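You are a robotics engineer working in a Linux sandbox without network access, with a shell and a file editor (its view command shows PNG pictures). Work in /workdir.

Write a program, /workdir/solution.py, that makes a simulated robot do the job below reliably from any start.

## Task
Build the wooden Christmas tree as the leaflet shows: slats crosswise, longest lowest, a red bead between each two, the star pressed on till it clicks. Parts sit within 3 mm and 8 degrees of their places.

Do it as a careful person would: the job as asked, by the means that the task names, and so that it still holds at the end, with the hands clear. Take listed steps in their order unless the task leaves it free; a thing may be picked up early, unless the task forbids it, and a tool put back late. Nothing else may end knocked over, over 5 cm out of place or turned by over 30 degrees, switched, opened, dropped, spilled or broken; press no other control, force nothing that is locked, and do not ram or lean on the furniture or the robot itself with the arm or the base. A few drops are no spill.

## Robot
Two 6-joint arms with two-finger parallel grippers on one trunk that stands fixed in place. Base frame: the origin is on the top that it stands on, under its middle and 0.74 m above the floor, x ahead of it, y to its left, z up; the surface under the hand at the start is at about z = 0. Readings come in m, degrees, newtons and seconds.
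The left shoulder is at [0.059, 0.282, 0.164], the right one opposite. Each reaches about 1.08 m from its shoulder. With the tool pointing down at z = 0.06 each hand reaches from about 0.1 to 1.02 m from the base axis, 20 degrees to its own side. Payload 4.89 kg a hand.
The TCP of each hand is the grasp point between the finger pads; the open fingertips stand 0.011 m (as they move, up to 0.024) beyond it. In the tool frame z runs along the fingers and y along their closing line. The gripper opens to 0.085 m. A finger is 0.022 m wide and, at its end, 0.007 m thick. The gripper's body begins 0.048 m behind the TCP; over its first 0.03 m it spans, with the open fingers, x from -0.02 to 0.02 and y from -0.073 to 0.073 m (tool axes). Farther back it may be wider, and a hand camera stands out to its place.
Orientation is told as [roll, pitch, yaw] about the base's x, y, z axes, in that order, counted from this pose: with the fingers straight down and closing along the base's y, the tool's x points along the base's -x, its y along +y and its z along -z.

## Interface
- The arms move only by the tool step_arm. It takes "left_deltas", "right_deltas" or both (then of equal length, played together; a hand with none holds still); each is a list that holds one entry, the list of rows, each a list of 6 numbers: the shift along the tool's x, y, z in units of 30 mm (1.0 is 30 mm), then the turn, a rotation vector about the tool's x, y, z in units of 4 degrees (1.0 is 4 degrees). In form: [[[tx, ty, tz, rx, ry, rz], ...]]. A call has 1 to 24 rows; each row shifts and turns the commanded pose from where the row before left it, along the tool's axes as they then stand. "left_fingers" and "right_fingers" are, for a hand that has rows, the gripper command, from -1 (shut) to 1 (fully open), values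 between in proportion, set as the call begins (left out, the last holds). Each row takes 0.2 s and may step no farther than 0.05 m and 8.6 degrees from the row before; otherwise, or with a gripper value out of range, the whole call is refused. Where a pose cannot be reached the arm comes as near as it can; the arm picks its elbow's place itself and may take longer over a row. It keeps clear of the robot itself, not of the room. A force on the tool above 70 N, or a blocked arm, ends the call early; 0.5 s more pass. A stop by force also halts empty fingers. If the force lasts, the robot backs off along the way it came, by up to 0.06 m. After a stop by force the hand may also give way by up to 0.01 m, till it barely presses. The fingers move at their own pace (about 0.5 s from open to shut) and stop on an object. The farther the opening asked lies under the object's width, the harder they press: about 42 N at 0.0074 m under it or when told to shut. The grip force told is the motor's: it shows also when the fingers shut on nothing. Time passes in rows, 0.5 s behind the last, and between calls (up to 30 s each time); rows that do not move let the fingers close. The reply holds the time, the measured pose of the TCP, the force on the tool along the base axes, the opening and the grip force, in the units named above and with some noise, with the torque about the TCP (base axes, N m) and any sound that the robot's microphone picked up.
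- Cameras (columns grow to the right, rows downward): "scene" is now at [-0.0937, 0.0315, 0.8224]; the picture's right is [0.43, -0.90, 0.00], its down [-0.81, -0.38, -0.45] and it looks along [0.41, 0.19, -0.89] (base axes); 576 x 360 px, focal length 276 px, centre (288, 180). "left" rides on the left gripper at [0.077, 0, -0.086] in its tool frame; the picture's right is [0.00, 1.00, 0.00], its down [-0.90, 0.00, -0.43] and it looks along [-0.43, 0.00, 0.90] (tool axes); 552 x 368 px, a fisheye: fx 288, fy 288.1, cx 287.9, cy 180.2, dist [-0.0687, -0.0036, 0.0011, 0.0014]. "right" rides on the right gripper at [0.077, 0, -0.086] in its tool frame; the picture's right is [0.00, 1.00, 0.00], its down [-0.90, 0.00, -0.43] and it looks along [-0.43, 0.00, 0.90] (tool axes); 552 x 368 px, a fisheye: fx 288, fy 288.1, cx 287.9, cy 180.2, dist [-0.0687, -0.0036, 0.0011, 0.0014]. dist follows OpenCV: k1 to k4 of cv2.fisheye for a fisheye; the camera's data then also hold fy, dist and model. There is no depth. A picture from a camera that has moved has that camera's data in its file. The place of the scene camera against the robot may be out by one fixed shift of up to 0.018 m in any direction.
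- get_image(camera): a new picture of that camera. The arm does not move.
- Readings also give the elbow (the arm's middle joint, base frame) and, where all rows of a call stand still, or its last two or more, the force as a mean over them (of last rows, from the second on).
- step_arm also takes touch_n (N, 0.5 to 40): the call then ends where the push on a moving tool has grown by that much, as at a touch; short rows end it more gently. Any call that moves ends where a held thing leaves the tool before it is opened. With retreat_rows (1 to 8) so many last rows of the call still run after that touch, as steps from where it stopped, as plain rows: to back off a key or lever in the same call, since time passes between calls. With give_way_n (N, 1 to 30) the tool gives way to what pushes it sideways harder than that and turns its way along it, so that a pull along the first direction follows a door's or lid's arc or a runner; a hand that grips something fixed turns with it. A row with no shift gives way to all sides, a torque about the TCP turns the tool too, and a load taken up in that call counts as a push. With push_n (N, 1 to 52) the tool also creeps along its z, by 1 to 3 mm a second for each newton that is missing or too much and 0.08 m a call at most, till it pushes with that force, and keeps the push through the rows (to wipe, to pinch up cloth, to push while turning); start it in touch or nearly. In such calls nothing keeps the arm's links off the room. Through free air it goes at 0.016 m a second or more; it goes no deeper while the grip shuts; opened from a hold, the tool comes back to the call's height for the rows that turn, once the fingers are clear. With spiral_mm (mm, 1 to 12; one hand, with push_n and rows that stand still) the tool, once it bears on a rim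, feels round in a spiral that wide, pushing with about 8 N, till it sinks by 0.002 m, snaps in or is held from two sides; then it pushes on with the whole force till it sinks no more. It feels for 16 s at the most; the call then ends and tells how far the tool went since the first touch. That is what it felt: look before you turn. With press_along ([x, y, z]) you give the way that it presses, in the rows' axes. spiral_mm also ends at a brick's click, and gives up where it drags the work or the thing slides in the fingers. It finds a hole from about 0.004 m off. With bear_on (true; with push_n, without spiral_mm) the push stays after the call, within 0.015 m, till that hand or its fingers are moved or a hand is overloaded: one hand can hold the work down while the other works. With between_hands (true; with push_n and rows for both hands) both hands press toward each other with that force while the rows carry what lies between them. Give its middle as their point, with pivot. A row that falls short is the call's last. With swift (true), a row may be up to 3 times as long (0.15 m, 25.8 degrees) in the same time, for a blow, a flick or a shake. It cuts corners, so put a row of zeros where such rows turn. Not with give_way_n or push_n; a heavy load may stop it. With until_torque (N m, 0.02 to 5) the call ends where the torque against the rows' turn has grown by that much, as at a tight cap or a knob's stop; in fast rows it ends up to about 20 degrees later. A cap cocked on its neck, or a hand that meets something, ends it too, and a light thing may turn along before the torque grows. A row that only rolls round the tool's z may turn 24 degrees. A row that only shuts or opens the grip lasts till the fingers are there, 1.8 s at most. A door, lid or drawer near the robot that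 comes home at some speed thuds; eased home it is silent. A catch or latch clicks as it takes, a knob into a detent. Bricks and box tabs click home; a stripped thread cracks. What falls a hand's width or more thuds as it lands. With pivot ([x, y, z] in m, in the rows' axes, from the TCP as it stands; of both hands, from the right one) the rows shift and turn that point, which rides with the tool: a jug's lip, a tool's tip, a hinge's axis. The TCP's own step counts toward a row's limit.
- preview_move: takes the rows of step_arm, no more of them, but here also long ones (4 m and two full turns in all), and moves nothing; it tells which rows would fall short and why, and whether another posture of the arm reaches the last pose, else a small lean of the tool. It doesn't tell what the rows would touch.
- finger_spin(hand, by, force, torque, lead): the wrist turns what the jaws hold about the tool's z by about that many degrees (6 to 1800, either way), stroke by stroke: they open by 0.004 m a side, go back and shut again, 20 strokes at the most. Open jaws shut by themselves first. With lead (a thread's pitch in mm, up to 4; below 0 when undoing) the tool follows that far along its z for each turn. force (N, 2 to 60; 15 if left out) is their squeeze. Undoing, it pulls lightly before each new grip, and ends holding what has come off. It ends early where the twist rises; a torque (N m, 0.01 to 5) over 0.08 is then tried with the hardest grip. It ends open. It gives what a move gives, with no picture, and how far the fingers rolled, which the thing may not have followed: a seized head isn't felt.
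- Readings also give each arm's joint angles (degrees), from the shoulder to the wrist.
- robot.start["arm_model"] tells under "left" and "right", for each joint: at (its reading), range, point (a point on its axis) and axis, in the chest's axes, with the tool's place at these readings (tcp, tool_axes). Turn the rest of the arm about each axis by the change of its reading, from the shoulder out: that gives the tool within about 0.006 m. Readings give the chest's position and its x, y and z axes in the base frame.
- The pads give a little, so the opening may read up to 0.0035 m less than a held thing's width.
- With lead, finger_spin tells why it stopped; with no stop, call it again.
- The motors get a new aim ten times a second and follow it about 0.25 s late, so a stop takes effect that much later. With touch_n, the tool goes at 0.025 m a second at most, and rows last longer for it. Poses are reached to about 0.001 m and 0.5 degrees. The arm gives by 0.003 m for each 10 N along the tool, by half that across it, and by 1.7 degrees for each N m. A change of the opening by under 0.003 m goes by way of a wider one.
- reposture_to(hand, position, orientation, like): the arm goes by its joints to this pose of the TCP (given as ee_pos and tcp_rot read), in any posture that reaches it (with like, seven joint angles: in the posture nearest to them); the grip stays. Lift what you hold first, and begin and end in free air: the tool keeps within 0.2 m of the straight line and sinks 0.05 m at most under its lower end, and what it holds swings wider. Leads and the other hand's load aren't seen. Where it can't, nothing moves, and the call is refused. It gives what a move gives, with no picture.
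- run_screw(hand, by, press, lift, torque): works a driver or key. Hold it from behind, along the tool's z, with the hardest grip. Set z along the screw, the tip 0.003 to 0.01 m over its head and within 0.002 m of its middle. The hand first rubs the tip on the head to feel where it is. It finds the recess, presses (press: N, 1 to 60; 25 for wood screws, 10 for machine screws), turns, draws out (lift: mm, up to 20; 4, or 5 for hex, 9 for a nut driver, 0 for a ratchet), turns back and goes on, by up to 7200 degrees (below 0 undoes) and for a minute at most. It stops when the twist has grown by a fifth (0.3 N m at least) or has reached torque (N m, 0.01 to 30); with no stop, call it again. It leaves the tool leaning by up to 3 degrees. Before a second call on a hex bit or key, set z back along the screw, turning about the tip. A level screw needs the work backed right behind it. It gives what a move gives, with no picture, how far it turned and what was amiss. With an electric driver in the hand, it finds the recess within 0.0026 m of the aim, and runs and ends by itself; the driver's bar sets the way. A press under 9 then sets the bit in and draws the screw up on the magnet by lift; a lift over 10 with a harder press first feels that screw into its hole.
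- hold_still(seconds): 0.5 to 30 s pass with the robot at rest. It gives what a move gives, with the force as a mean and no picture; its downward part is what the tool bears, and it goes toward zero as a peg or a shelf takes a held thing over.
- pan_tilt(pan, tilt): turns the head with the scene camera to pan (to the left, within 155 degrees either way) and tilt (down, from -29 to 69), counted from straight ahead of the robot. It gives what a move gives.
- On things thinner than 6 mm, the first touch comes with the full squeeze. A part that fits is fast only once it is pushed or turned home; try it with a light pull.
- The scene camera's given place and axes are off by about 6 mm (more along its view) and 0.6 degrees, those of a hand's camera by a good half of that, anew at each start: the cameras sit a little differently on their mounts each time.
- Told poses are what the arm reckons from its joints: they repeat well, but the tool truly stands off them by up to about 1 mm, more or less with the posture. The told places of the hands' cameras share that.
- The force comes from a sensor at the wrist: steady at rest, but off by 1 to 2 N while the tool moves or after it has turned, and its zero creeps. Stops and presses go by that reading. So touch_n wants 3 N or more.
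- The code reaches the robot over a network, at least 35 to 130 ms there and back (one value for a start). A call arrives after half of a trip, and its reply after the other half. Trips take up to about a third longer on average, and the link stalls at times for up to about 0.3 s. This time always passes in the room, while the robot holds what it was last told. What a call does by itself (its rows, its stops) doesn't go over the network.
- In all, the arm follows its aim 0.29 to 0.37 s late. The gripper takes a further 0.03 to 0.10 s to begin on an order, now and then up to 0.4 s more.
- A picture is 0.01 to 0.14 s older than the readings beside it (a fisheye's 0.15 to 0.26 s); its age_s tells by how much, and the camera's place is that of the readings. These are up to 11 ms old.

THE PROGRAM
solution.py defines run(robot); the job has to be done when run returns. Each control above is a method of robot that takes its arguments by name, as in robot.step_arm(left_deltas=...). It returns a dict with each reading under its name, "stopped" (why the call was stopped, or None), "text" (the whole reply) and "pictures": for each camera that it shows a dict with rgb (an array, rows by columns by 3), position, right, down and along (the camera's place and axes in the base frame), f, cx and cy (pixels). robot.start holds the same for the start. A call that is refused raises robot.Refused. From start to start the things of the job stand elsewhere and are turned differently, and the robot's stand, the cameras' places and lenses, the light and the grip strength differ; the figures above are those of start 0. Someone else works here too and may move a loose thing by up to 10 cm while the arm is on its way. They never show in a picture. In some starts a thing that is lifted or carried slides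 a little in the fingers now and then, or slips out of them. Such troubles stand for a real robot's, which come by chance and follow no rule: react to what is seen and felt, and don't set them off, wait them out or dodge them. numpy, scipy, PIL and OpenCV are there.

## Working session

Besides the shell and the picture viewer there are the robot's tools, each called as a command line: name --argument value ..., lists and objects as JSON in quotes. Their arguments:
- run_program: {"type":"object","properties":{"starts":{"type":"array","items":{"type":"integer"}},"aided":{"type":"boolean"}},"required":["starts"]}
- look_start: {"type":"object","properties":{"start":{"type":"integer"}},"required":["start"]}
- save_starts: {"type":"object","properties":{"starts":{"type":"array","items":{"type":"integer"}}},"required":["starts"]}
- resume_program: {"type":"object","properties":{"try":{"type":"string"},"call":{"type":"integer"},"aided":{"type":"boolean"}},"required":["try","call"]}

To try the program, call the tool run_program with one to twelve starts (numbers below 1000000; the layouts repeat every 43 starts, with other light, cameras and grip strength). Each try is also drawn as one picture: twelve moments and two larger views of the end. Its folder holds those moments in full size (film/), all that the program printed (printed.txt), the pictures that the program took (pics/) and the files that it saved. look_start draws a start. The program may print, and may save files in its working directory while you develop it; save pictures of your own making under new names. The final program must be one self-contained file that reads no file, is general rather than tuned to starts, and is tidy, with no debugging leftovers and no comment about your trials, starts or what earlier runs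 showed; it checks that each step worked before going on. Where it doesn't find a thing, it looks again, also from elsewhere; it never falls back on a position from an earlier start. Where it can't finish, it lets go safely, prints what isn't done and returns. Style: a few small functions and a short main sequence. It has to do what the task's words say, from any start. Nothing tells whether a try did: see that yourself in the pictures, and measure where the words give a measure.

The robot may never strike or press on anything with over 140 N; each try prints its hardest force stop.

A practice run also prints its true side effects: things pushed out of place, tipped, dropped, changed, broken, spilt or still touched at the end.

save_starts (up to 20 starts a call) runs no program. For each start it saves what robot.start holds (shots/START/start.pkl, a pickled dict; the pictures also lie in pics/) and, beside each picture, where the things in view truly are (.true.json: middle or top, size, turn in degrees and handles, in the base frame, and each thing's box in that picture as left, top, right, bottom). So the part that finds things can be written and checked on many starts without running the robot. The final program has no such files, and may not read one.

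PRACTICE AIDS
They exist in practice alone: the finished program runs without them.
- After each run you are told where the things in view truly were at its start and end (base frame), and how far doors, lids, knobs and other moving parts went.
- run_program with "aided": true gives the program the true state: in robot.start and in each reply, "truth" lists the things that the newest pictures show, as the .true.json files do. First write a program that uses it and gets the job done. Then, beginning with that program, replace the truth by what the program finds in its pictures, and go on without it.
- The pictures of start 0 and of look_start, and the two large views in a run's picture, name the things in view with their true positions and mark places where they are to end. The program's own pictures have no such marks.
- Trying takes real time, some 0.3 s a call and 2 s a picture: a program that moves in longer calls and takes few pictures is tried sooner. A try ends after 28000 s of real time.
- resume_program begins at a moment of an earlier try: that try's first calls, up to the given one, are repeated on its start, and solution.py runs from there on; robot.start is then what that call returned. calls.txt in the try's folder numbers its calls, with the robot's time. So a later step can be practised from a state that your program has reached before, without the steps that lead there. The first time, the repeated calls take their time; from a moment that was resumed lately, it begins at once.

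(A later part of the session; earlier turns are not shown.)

run_program --starts '[32,33,34,35,36,37,38,39,40,41,42]' --aided false

```text
start 32: the program ran to its end; ended at 614 s after 266 calls; force stops 0; side effects: none; picture: runs/022_start32/film.png
truly, at the start (base frame, m): log tree stand middle [0.264, 0.184, 0.114], turned -15.0 degrees; longest green slat middle [0.441, 0.423, 0.007], turned -94.0 degrees; red spacer bead middle [0.231, 0.044, 0.011], turned -93.0 degrees; long green slat middle [0.265, 0.409, 0.007], turned -69.0 degrees; red spacer bead middle [0.299, -0.098, 0.011], turned -66.0 degrees; middle green slat middle [0.374, 0.399, 0.007], turned -94.0 degrees; red spacer bead middle [0.423, -0.031, 0.011], turned -108.0 degrees; short green slat middle [0.556, -0.034, 0.007], turned -86.0 degrees; red spacer bead middle [0.364, 0.003, 0.011], turned -68.0 degrees; shortest green slat middle [0.436, -0.127, 0.007], turned -119.0 degrees; gold star middle [0.216, -0.101, 0.04], turned -125.0 degrees; slat tree leaflet middle [0.654, 0.296, 0.133], turned -92.0 degrees
truly, at the end (base frame, m): log tree stand middle [0.264, 0.187, 0.114], turned -14.0 degrees; longest green slat middle [0.264, 0.188, 0.073], turned -104.0 degrees; long green slat middle [0.264, 0.187, 0.106], turned 163.0 degrees; red spacer bead middle [0.265, 0.187, 0.191], turned -95.0 degrees; middle green slat middle [0.265, 0.187, 0.14], turned -104.0 degrees; short green slat middle [0.264, 0.187, 0.174], turned -14.0 degrees; shortest green slat middle [0.265, 0.188, 0.208], turned -103.0 degrees; gold star middle [0.264, 0.187, 0.256], turned -103.0 degrees
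Setback: the bead slipped out of the fingers.
The tree is built and the star has clicked on.

start 33: the program ran to its end; ended at 555 s after 233 calls; force stops 0; side effects: none; picture: runs/022_start33/film.png
truly, at the start (base frame, m): log tree stand middle [0.315, 0.153, 0.114], turned -173.0 degrees; longest green slat middle [0.465, 0.415, 0.007], turned -110.0 degrees; red spacer bead middle [0.163, 0.074, 0.011], turned -66.0 degrees; long green slat middle [0.196, 0.411, 0.007], turned -97.0 degrees; red spacer bead middle [0.247, -0.047, 0.011], turned -72.0 degrees; middle green slat middle [0.329, 0.38, 0.007], turned -78.0 degrees; red spacer bead middle [0.236, 0.019, 0.011], turned -115.0 degrees; short green slat middle [0.471, -0.04, 0.007], turned -107.0 degrees; red spacer bead middle [0.394, -0.035, 0.011], turned 176.0 degrees; shortest green slat middle [0.38, -0.289, 0.007], turned -126.0 degrees; gold star middle [0.216, -0.131, 0.04], turned -50.0 degrees; slat tree leaflet middle [0.661, 0.372, 0.133], turned -89.0 degrees
truly, at the end (base frame, m): log tree stand middle [0.317, 0.153, 0.114], turned -173.0 degrees; longest green slat middle [0.317, 0.154, 0.073], turned -173.0 degrees; long green slat middle [0.317, 0.153, 0.106], turned -81.0 degrees; middle green slat middle [0.317, 0.153, 0.14], turned -173.0 degrees; short green slat middle [0.317, 0.153, 0.174], turned -83.0 degrees; shortest green slat middle [0.316, 0.153, 0.208], turned 8.0 degrees; gold star middle [0.317, 0.153, 0.256], turned 8.0 degrees
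The tree is built and the star has clicked on.

start 34: the program ran to its end; ended at 591 s after 245 calls; force stops 0; side effects: none; picture: runs/022_start34/film.png
truly, at the start (base frame, m): log tree stand middle [0.235, 0.238, 0.114], turned 172.0 degrees; longest green slat middle [0.404, 0.464, 0.007], turned -91.0 degrees; red spacer bead middle [0.161, 0.033, 0.011], turned -103.0 degrees; long green slat middle [0.234, 0.461, 0.007], turned -94.0 degrees; red spacer bead middle [0.226, -0.033, 0.011], turned 135.0 degrees; middle green slat middle [0.332, 0.464, 0.007], turned -95.0 degrees; red spacer bead middle [0.318, 0.022, 0.011], turned -71.0 degrees; short green slat middle [0.424, 0.016, 0.007], turned -65.0 degrees; red spacer bead middle [0.241, 0.07, 0.011], turned -117.0 degrees; shortest green slat middle [0.498, -0.115, 0.007], turned -47.0 degrees; gold star middle [0.2, -0.122, 0.04], turned -115.0 degrees; slat tree leaflet middle [0.56, 0.332, 0.133], turned -90.0 degrees
truly, at the end (base frame, m): log tree stand middle [0.235, 0.238, 0.114], turned 174.0 degrees; longest green slat middle [0.235, 0.237, 0.073], turned -96.0 degrees; long green slat middle [0.236, 0.238, 0.106], turned 174.0 degrees; middle green slat middle [0.235, 0.237, 0.14], turned -96.0 degrees; red spacer bead middle [0.235, 0.238, 0.157], turned -43.0 degrees; short green slat middle [0.235, 0.238, 0.174], turned -6.0 degrees; shortest green slat middle [0.235, 0.237, 0.208], turned 84.0 degrees; gold star middle [0.235, 0.238, 0.256], turned -96.0 degrees
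The tree is built and the star has clicked on.

start 35: the program ran to its end; ended at 538 s after 233 calls; force stops 0; side effects: none; picture: runs/022_start35/film.png
truly, at the start (base frame, m): log tree stand middle [0.278, 0.148, 0.114], turned 98.0 degrees; longest green slat middle [0.452, 0.466, 0.007], turned 88.0 degrees; red spacer bead middle [0.205, -0.01, 0.011], turned -96.0 degrees; long green slat middle [0.22, 0.427, 0.007], turned -98.0 degrees; red spacer bead middle [0.231, -0.109, 0.011], turned -60.0 degrees; middle green slat middle [0.356, 0.344, 0.007], turned -112.0 degrees; red spacer bead middle [0.387, -0.006, 0.011], turned 128.0 degrees; short green slat middle [0.477, 0.029, 0.007], turned -124.0 degrees; red spacer bead middle [0.296, -0.103, 0.011], turned -100.0 degrees; shortest green slat middle [0.49, -0.261, 0.007], turned -76.0 degrees; gold star middle [0.32, -0.232, 0.04], turned -69.0 degrees; slat tree leaflet middle [0.632, 0.377, 0.133], turned -84.0 degrees
truly, at the end (base frame, m): log tree stand middle [0.275, 0.146, 0.114], turned 99.0 degrees; longest green slat middle [0.275, 0.146, 0.073], turned 10.0 degrees; long green slat middle [0.275, 0.146, 0.106], turned -81.0 degrees; middle green slat middle [0.275, 0.146, 0.14], turned 10.0 degrees; short green slat middle [0.275, 0.146, 0.174], turned -81.0 degrees; shortest green slat middle [0.275, 0.146, 0.208], turned 9.0 degrees; gold star middle [0.275, 0.146, 0.256], turned 9.0 degrees
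The tree is built and the star has clicked on.

start 36: the program ran to its end; ended at 683 s after 265 calls; force stops 0; side effects: none; picture: runs/022_start36/film.png
truly, at the start (base frame, m): log tree stand middle [0.15, -0.157, 0.114], turned 65.0 degrees; longest green slat middle [0.441, 0.1, 0.007], turned -88.0 degrees; red spacer bead middle [0.201, -0.31, 0.011], turned -124.0 degrees; long green slat middle [0.217, 0.147, 0.007], turned -82.0 degrees; red spacer bead middle [0.294, -0.446, 0.011], turned -71.0 degrees; middle green slat middle [0.284, 0.081, 0.007], turned -89.0 degrees; red spacer bead middle [0.423, -0.217, 0.011], turned -91.0 degrees; short green slat middle [0.5, -0.377, 0.007], turned -108.0 degrees; red spacer bead middle [0.282, -0.342, 0.011], turned -91.0 degrees; shortest green slat middle [0.458, -0.513, 0.007], turned -91.0 degrees; gold star middle [0.297, -0.534, 0.04], turned -92.0 degrees; slat tree leaflet middle [0.598, 0.156, 0.133], turned -85.0 degrees
truly, at the end (base frame, m): log tree stand middle [0.15, -0.156, 0.114], turned 65.0 degrees; longest green slat middle [0.15, -0.156, 0.073], turned -23.0 degrees; long green slat middle [0.15, -0.156, 0.106], turned 65.0 degrees; middle green slat middle [0.15, -0.156, 0.14], turned -25.0 degrees; short green slat middle [0.151, -0.155, 0.174], turned -115.0 degrees; shortest green slat middle [0.15, -0.156, 0.208], turned 156.0 degrees; gold star middle [0.15, -0.156, 0.256], turned 156.0 degrees
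The tree is built and the star has clicked on.

start 37: the program ran to its end; ended at 528 s after 225 calls; force stops 0; side effects: none; picture: runs/022_start37/film.png
truly, at the start (base frame, m): log tree stand middle [0.354, 0.152, 0.114], turned -103.0 degrees; longest green slat middle [0.469, 0.433, 0.007], turned -93.0 degrees; red spacer bead middle [0.196, -0.002, 0.011], turned -63.0 degrees; long green slat middle [0.271, 0.372, 0.007], turned -99.0 degrees; red spacer bead middle [0.264, -0.01, 0.011], turned -99.0 degrees; middle green slat middle [0.376, 0.409, 0.007], turned -91.0 degrees; red spacer bead middle [0.381, 0.01, 0.011], turned -124.0 degrees; short green slat middle [0.46, -0.104, 0.007], turned -87.0 degrees; red spacer bead middle [0.444, 0.015, 0.011], turned -63.0 degrees; shortest green slat middle [0.409, -0.291, 0.007], turned -101.0 degrees; gold star middle [0.226, -0.113, 0.04], turned -78.0 degrees; slat tree leaflet middle [0.626, 0.299, 0.133], turned -93.0 degrees
truly, at the end (base frame, m): log tree stand middle [0.354, 0.152, 0.114], turned -103.0 degrees; longest green slat middle [0.354, 0.152, 0.073], turned 167.0 degrees; long green slat middle [0.354, 0.151, 0.106], turned 76.0 degrees; middle green slat middle [0.354, 0.152, 0.14], turned 166.0 degrees; short green slat middle [0.354, 0.152, 0.174], turned -103.0 degrees; shortest green slat middle [0.354, 0.152, 0.208], turned -13.0 degrees; gold star middle [0.354, 0.152, 0.256], turned -13.0 degrees
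The tree is built and the star has clicked on.

start 38: the program ran to its end; ended at 548 s after 235 calls; force stops 0; side effects: none; picture: runs/022_start38/film.png
truly, at the start (base frame, m): log tree stand middle [0.23, 0.14, 0.114], turned -31.0 degrees; longest green slat middle [0.381, 0.44, 0.007], turned -88.0 degrees; red spacer bead middle [0.237, -0.024, 0.011], turned -67.0 degrees; long green slat middle [0.201, 0.395, 0.007], turned -81.0 degrees; red spacer bead middle [0.237, -0.116, 0.011], turned -115.0 degrees; middle green slat middle [0.285, 0.51, 0.007], turned -80.0 degrees; red spacer bead middle [0.416, 0.108, 0.011], turned -100.0 degrees; short green slat middle [0.454, -0.028, 0.007], turned 84.0 degrees; red spacer bead middle [0.336, -0.09, 0.011], turned -51.0 degrees; shortest green slat middle [0.387, -0.183, 0.007], turned -59.0 degrees; gold star middle [0.247, -0.255, 0.04], turned -77.0 degrees; slat tree leaflet middle [0.595, 0.308, 0.133], turned -91.0 degrees
truly, at the end (base frame, m): log tree stand middle [0.23, 0.139, 0.114], turned -30.0 degrees; longest green slat middle [0.23, 0.139, 0.073], turned -29.0 degrees; long green slat middle [0.23, 0.139, 0.106], turned 60.0 degrees; middle green slat middle [0.23, 0.139, 0.14], turned -31.0 degrees; short green slat middle [0.23, 0.139, 0.174], turned 59.0 degrees; shortest green slat middle [0.23, 0.139, 0.208], turned -31.0 degrees; gold star middle [0.23, 0.139, 0.256], turned -30.0 degrees
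The tree is built and the star has clicked on.

start 39: the program ran to its end; ended at 811 s after 313 calls; force stops 0; side effects: none; picture: runs/022_start39/film.png
truly, at the start (base frame, m): log tree stand middle [0.252, 0.214, 0.114], turned -9.0 degrees; longest green slat middle [0.388, 0.489, 0.007], turned -90.0 degrees; red spacer bead middle [0.225, 0.025, 0.011], turned -114.0 degrees; long green slat middle [0.206, 0.465, 0.007], turned -88.0 degrees; red spacer bead middle [0.144, -0.033, 0.011], turned -94.0 degrees; middle green slat middle [0.303, 0.447, 0.007], turned -90.0 degrees; red spacer bead middle [0.293, 0.025, 0.011], turned -117.0 degrees; short green slat middle [0.417, 0.023, 0.007], turned -115.0 degrees; red spacer bead middle [0.203, -0.04, 0.011], turned -111.0 degrees; shortest green slat middle [0.427, -0.192, 0.007], turned 95.0 degrees; gold star middle [0.273, -0.182, 0.04], turned -100.0 degrees
truly, at the end (base frame, m): log tree stand middle [0.25, 0.213, 0.114], turned -8.0 degrees; longest green slat middle [0.25, 0.213, 0.073], turned -98.0 degrees; long green slat middle [0.25, 0.213, 0.106], turned 173.0 degrees; middle green slat middle [0.251, 0.213, 0.14], turned -97.0 degrees; short green slat middle [0.251, 0.213, 0.174], turned 173.0 degrees; shortest green slat middle [0.25, 0.213, 0.208], turned -97.0 degrees; gold star middle [0.25, 0.213, 0.256], turned -96.0 degrees
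Setback: the long slat did not go on the post.
The tree is built and the star has clicked on.

start 40: the program ran to its end; ended at 567 s after 230 calls; force stops 0; side effects: none; picture: runs/022_start40/film.png
truly, at the start (base frame, m): log tree stand middle [0.254, 0.116, 0.114], turned 34.0 degrees; longest green slat middle [0.446, 0.386, 0.007], turned 85.0 degrees; red spacer bead middle [0.192, -0.044, 0.011], turned -98.0 degrees; long green slat middle [0.273, 0.398, 0.007], turned -107.0 degrees; red spacer bead middle [0.198, -0.129, 0.011], turned -76.0 degrees; middle green slat middle [0.368, 0.362, 0.007], turned -89.0 degrees; red spacer bead middle [0.263, -0.051, 0.011], turned -72.0 degrees; short green slat middle [0.447, -0.072, 0.007], turned -68.0 degrees; red spacer bead middle [0.299, -0.114, 0.011], turned -104.0 degrees; shortest green slat middle [0.43, -0.337, 0.007], turned 57.0 degrees; gold star middle [0.28, -0.273, 0.04], turned -120.0 degrees; slat tree leaflet middle [0.621, 0.275, 0.133], turned -88.0 degrees
truly, at the end (base frame, m): log tree stand middle [0.255, 0.117, 0.114], turned 34.0 degrees; longest green slat middle [0.255, 0.117, 0.073], turned 121.0 degrees; long green slat middle [0.254, 0.117, 0.106], turned 32.0 degrees; middle green slat middle [0.255, 0.117, 0.14], turned -56.0 degrees; short green slat middle [0.254, 0.117, 0.174], turned 34.0 degrees; shortest green slat middle [0.255, 0.117, 0.208], turned 125.0 degrees; gold star middle [0.255, 0.117, 0.256], turned -56.0 degrees
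The tree is built and the star has clicked on.

start 41: the program ran to its end; ended at 594 s after 239 calls; force stops 0; side effects: none; picture: runs/022_start41/film.png
truly, at the start (base frame, m): log tree stand middle [0.231, 0.059, 0.114], turned -3.0 degrees; longest green slat middle [0.342, 0.331, 0.007], turned -88.0 degrees; red spacer bead middle [0.089, -0.03, 0.011], turned -102.0 degrees; long green slat middle [0.084, 0.218, 0.007], turned -103.0 degrees; red spacer bead middle [0.218, -0.201, 0.011], turned -173.0 degrees; middle green slat middle [0.196, 0.355, 0.007], turned -69.0 degrees; red spacer bead middle [0.187, -0.09, 0.011], turned -108.0 degrees; short green slat middle [0.406, -0.018, 0.007], turned -84.0 degrees; red spacer bead middle [0.278, -0.089, 0.011], turned -120.0 degrees; shortest green slat middle [0.425, -0.18, 0.007], turned -154.0 degrees; gold star middle [0.34, -0.124, 0.04], turned -90.0 degrees; slat tree leaflet middle [0.507, 0.296, 0.133], turned -83.0 degrees
truly, at the end (base frame, m): log tree stand middle [0.23, 0.059, 0.114], turned -3.0 degrees; longest green slat middle [0.23, 0.059, 0.073], turned -90.0 degrees; long green slat middle [0.231, 0.059, 0.106], turned -4.0 degrees; middle green slat middle [0.23, 0.06, 0.14], turned 86.0 degrees; short green slat middle [0.23, 0.059, 0.174], turned -3.0 degrees; red spacer bead middle [0.23, 0.059, 0.191], turned -123.0 degrees; shortest green slat middle [0.231, 0.059, 0.208], turned -93.0 degrees; gold star middle [0.23, 0.059, 0.256], turned -93.0 degrees
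The tree is built and the star has clicked on.

start 42: the program ran to its end; ended at 570 s after 234 calls; force stops 0; side effects: none; picture: runs/022_start42/film.png
truly, at the start (base frame, m): log tree stand middle [0.296, 0.144, 0.114], turned 32.0 degrees; longest green slat middle [0.453, 0.368, 0.007], turned -90.0 degrees; red spacer bead middle [0.25, -0.009, 0.011], turned -96.0 degrees; long green slat middle [0.243, 0.429, 0.007], turned -65.0 degrees; red spacer bead middle [0.301, -0.098, 0.011], turned -104.0 degrees; middle green slat middle [0.341, 0.395, 0.007], turned -89.0 degrees; red spacer bead middle [0.463, 0.033, 0.011], turned -120.0 degrees; short green slat middle [0.565, -0.01, 0.007], turned -57.0 degrees; red spacer bead middle [0.37, -0.075, 0.011], turned -92.0 degrees; shortest green slat middle [0.399, -0.262, 0.007], turned -110.0 degrees; gold star middle [0.249, -0.226, 0.04], turned -80.0 degrees; slat tree leaflet middle [0.591, 0.483, 0.133], turned -88.0 degrees
truly, at the end (base frame, m): log tree stand middle [0.295, 0.141, 0.114], turned 31.0 degrees; longest green slat middle [0.295, 0.141, 0.073], turned -151.0 degrees; long green slat middle [0.295, 0.141, 0.106], turned 122.0 degrees; middle green slat middle [0.295, 0.141, 0.14], turned -151.0 degrees; short green slat middle [0.295, 0.141, 0.174], turned -60.0 degrees; shortest green slat middle [0.295, 0.141, 0.208], turned 31.0 degrees; gold star middle [0.295, 0.141, 0.256], turned 30.0 degrees
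The tree is built and the star has clicked on.
```

```bash
cd /workdir && md5sum solution.py runs/021_start20/solution.py runs/022_start42/solution.py && cat runs/02[12]_*/printed.txt | sed 's/the \(longest\|long\|middle\|short\|shortest\) slat/PART/; s/the bead/PART/' | sort | uniq -c; grep -l "slipped" runs/02[12]_*/printed.txt | wc -l; python - <<'E'
import glob,cv2,numpy as np
T=[]
for r in sorted(glob.glob('/workdir/runs/02[12]_start*')):
    im=cv2.imread(sorted(glob.glob(r+'/film/*.png'))[-1]); im=cv2.resize(im,(480,300),interpolation=cv2.INTER_AREA)
    cv2.putText(im,r.split('start')[-1],(6,24),0,0.8,(0,255,255),2); T.append(im)
T.append(0*T[0]); cv2.imwrite('/tmp/ends23.png',np.vstack([np.hstack(T[k:k+4]) for k in range(0,24,4)]))
E
```

```text
3ecc8d5904bb83afb87824b46b776038  solution.py
3ecc8d5904bb83afb87824b46b776038  runs/021_start20/solution.py
3ecc8d5904bb83afb87824b46b776038  runs/022_start42/solution.py
      2 Setback: PART did not go on the post.
      1 Setback: PART does not sit in the fingers as it should.
      3 Setback: PART is not where it was.
     10 Setback: PART slipped out of the fingers.
     23 The tree is built and the star has clicked on.
5
```

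View /tmp/ends23.png

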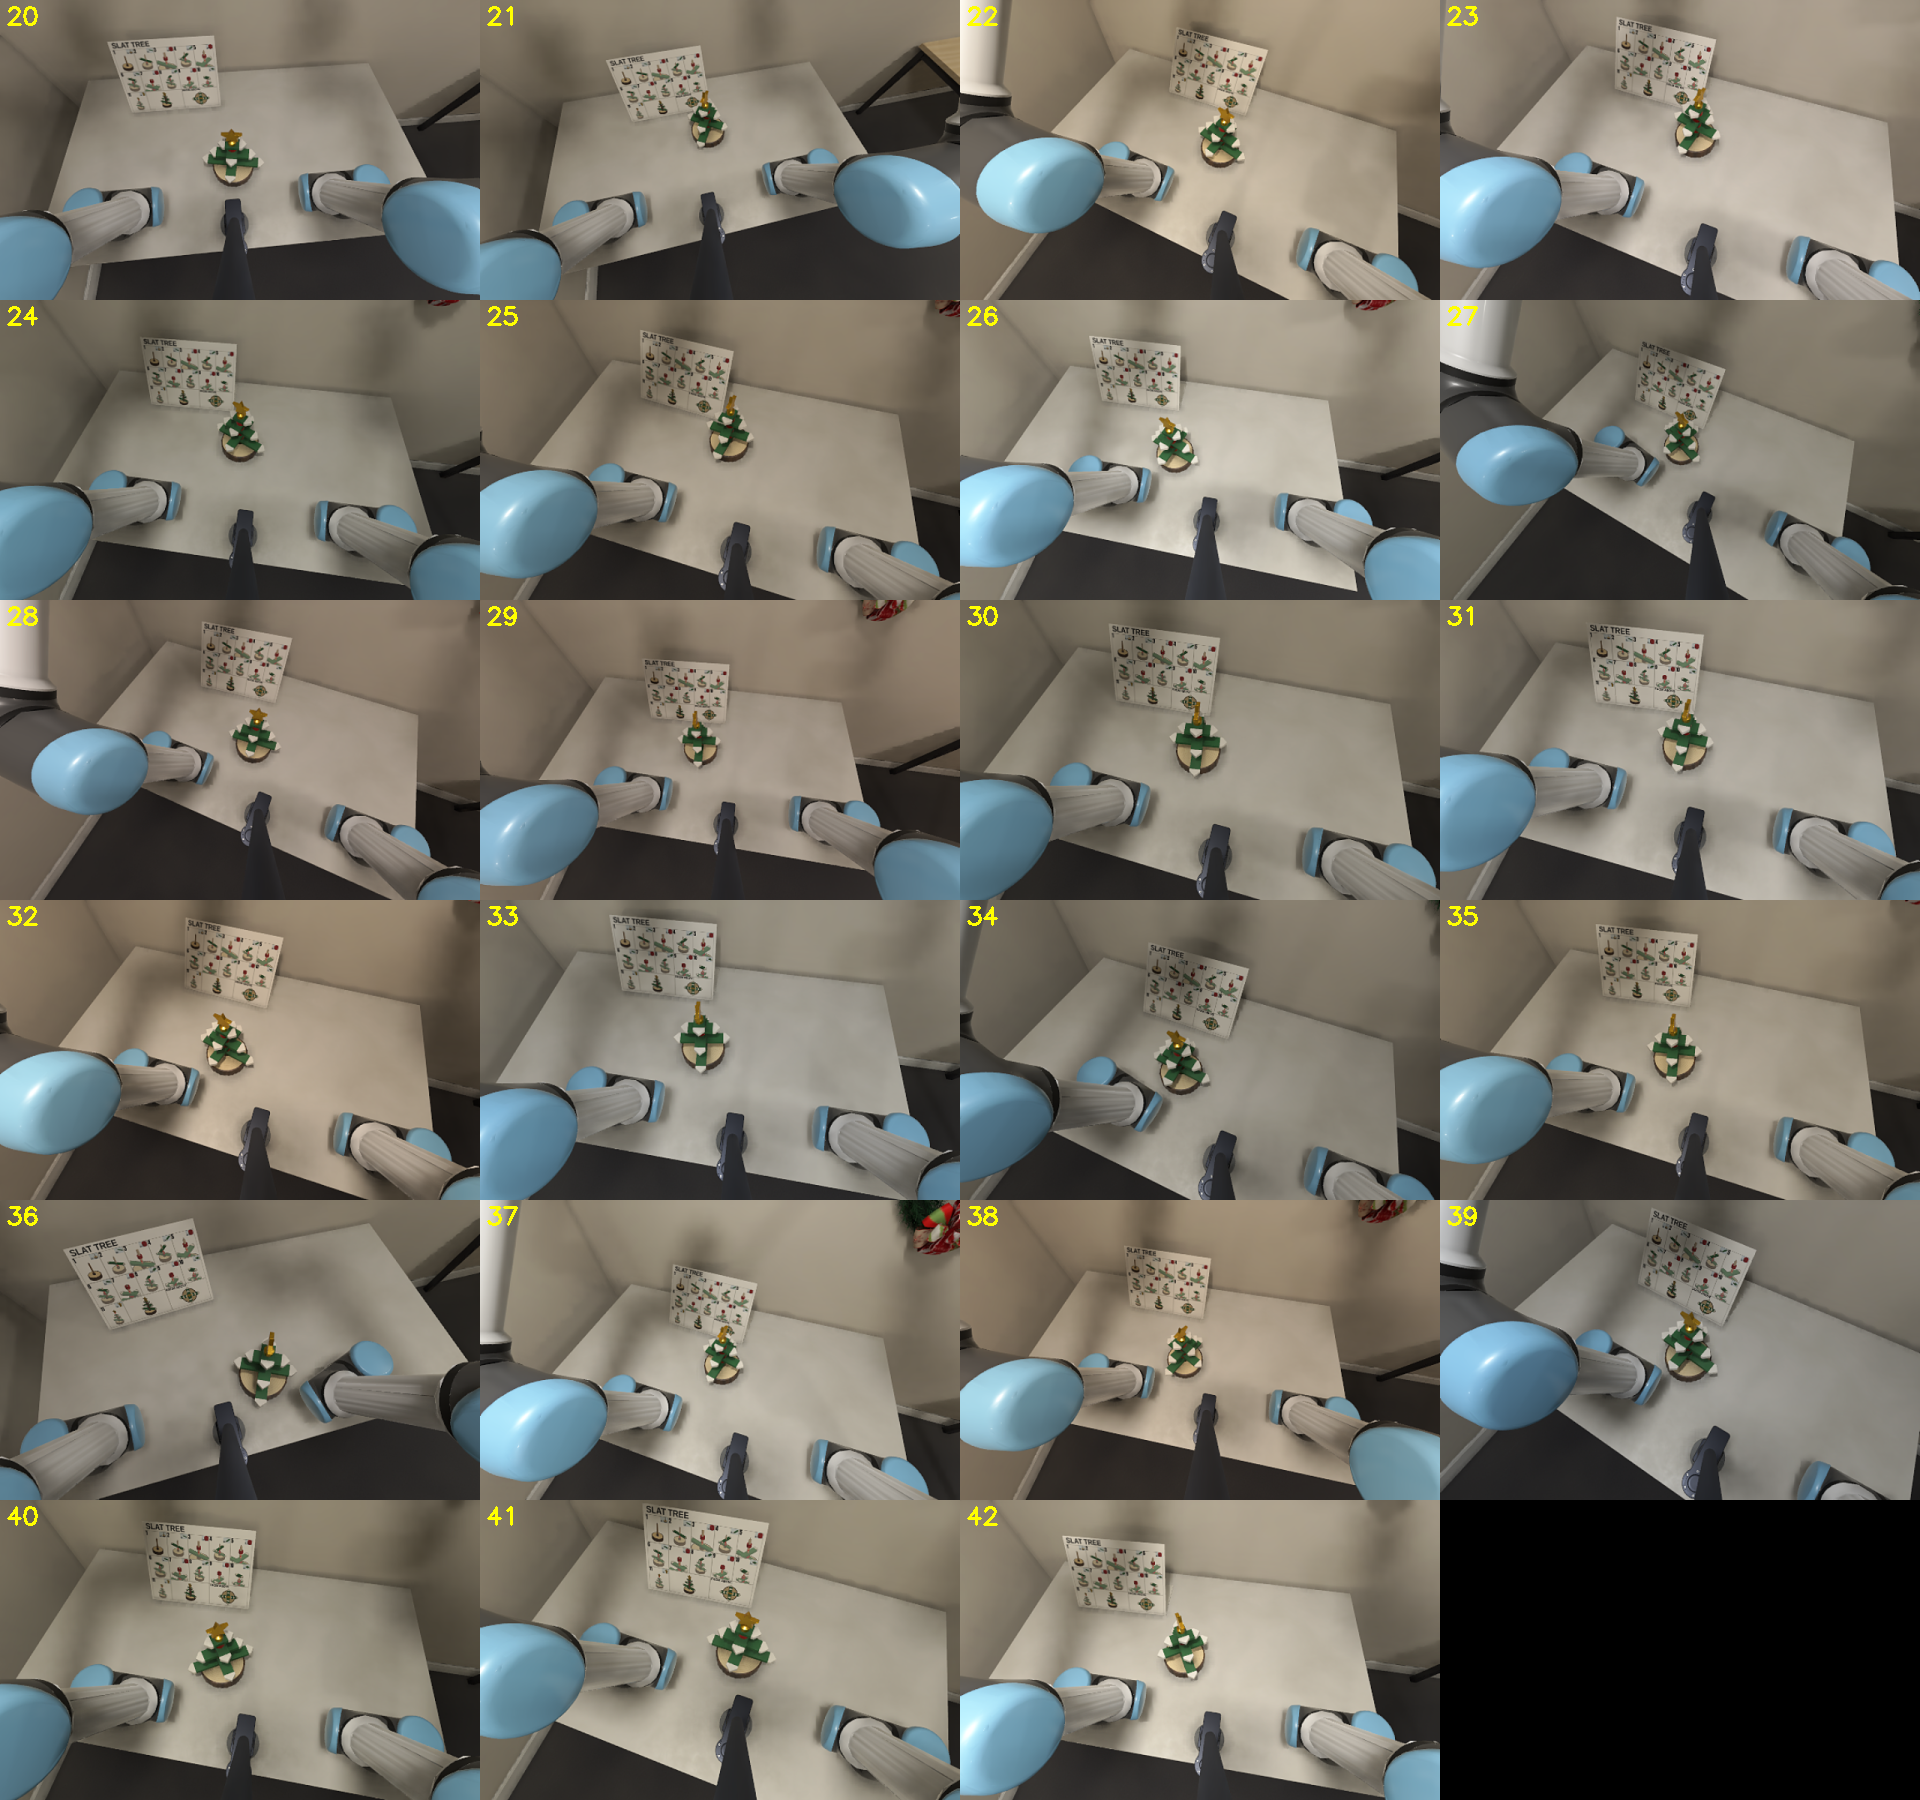

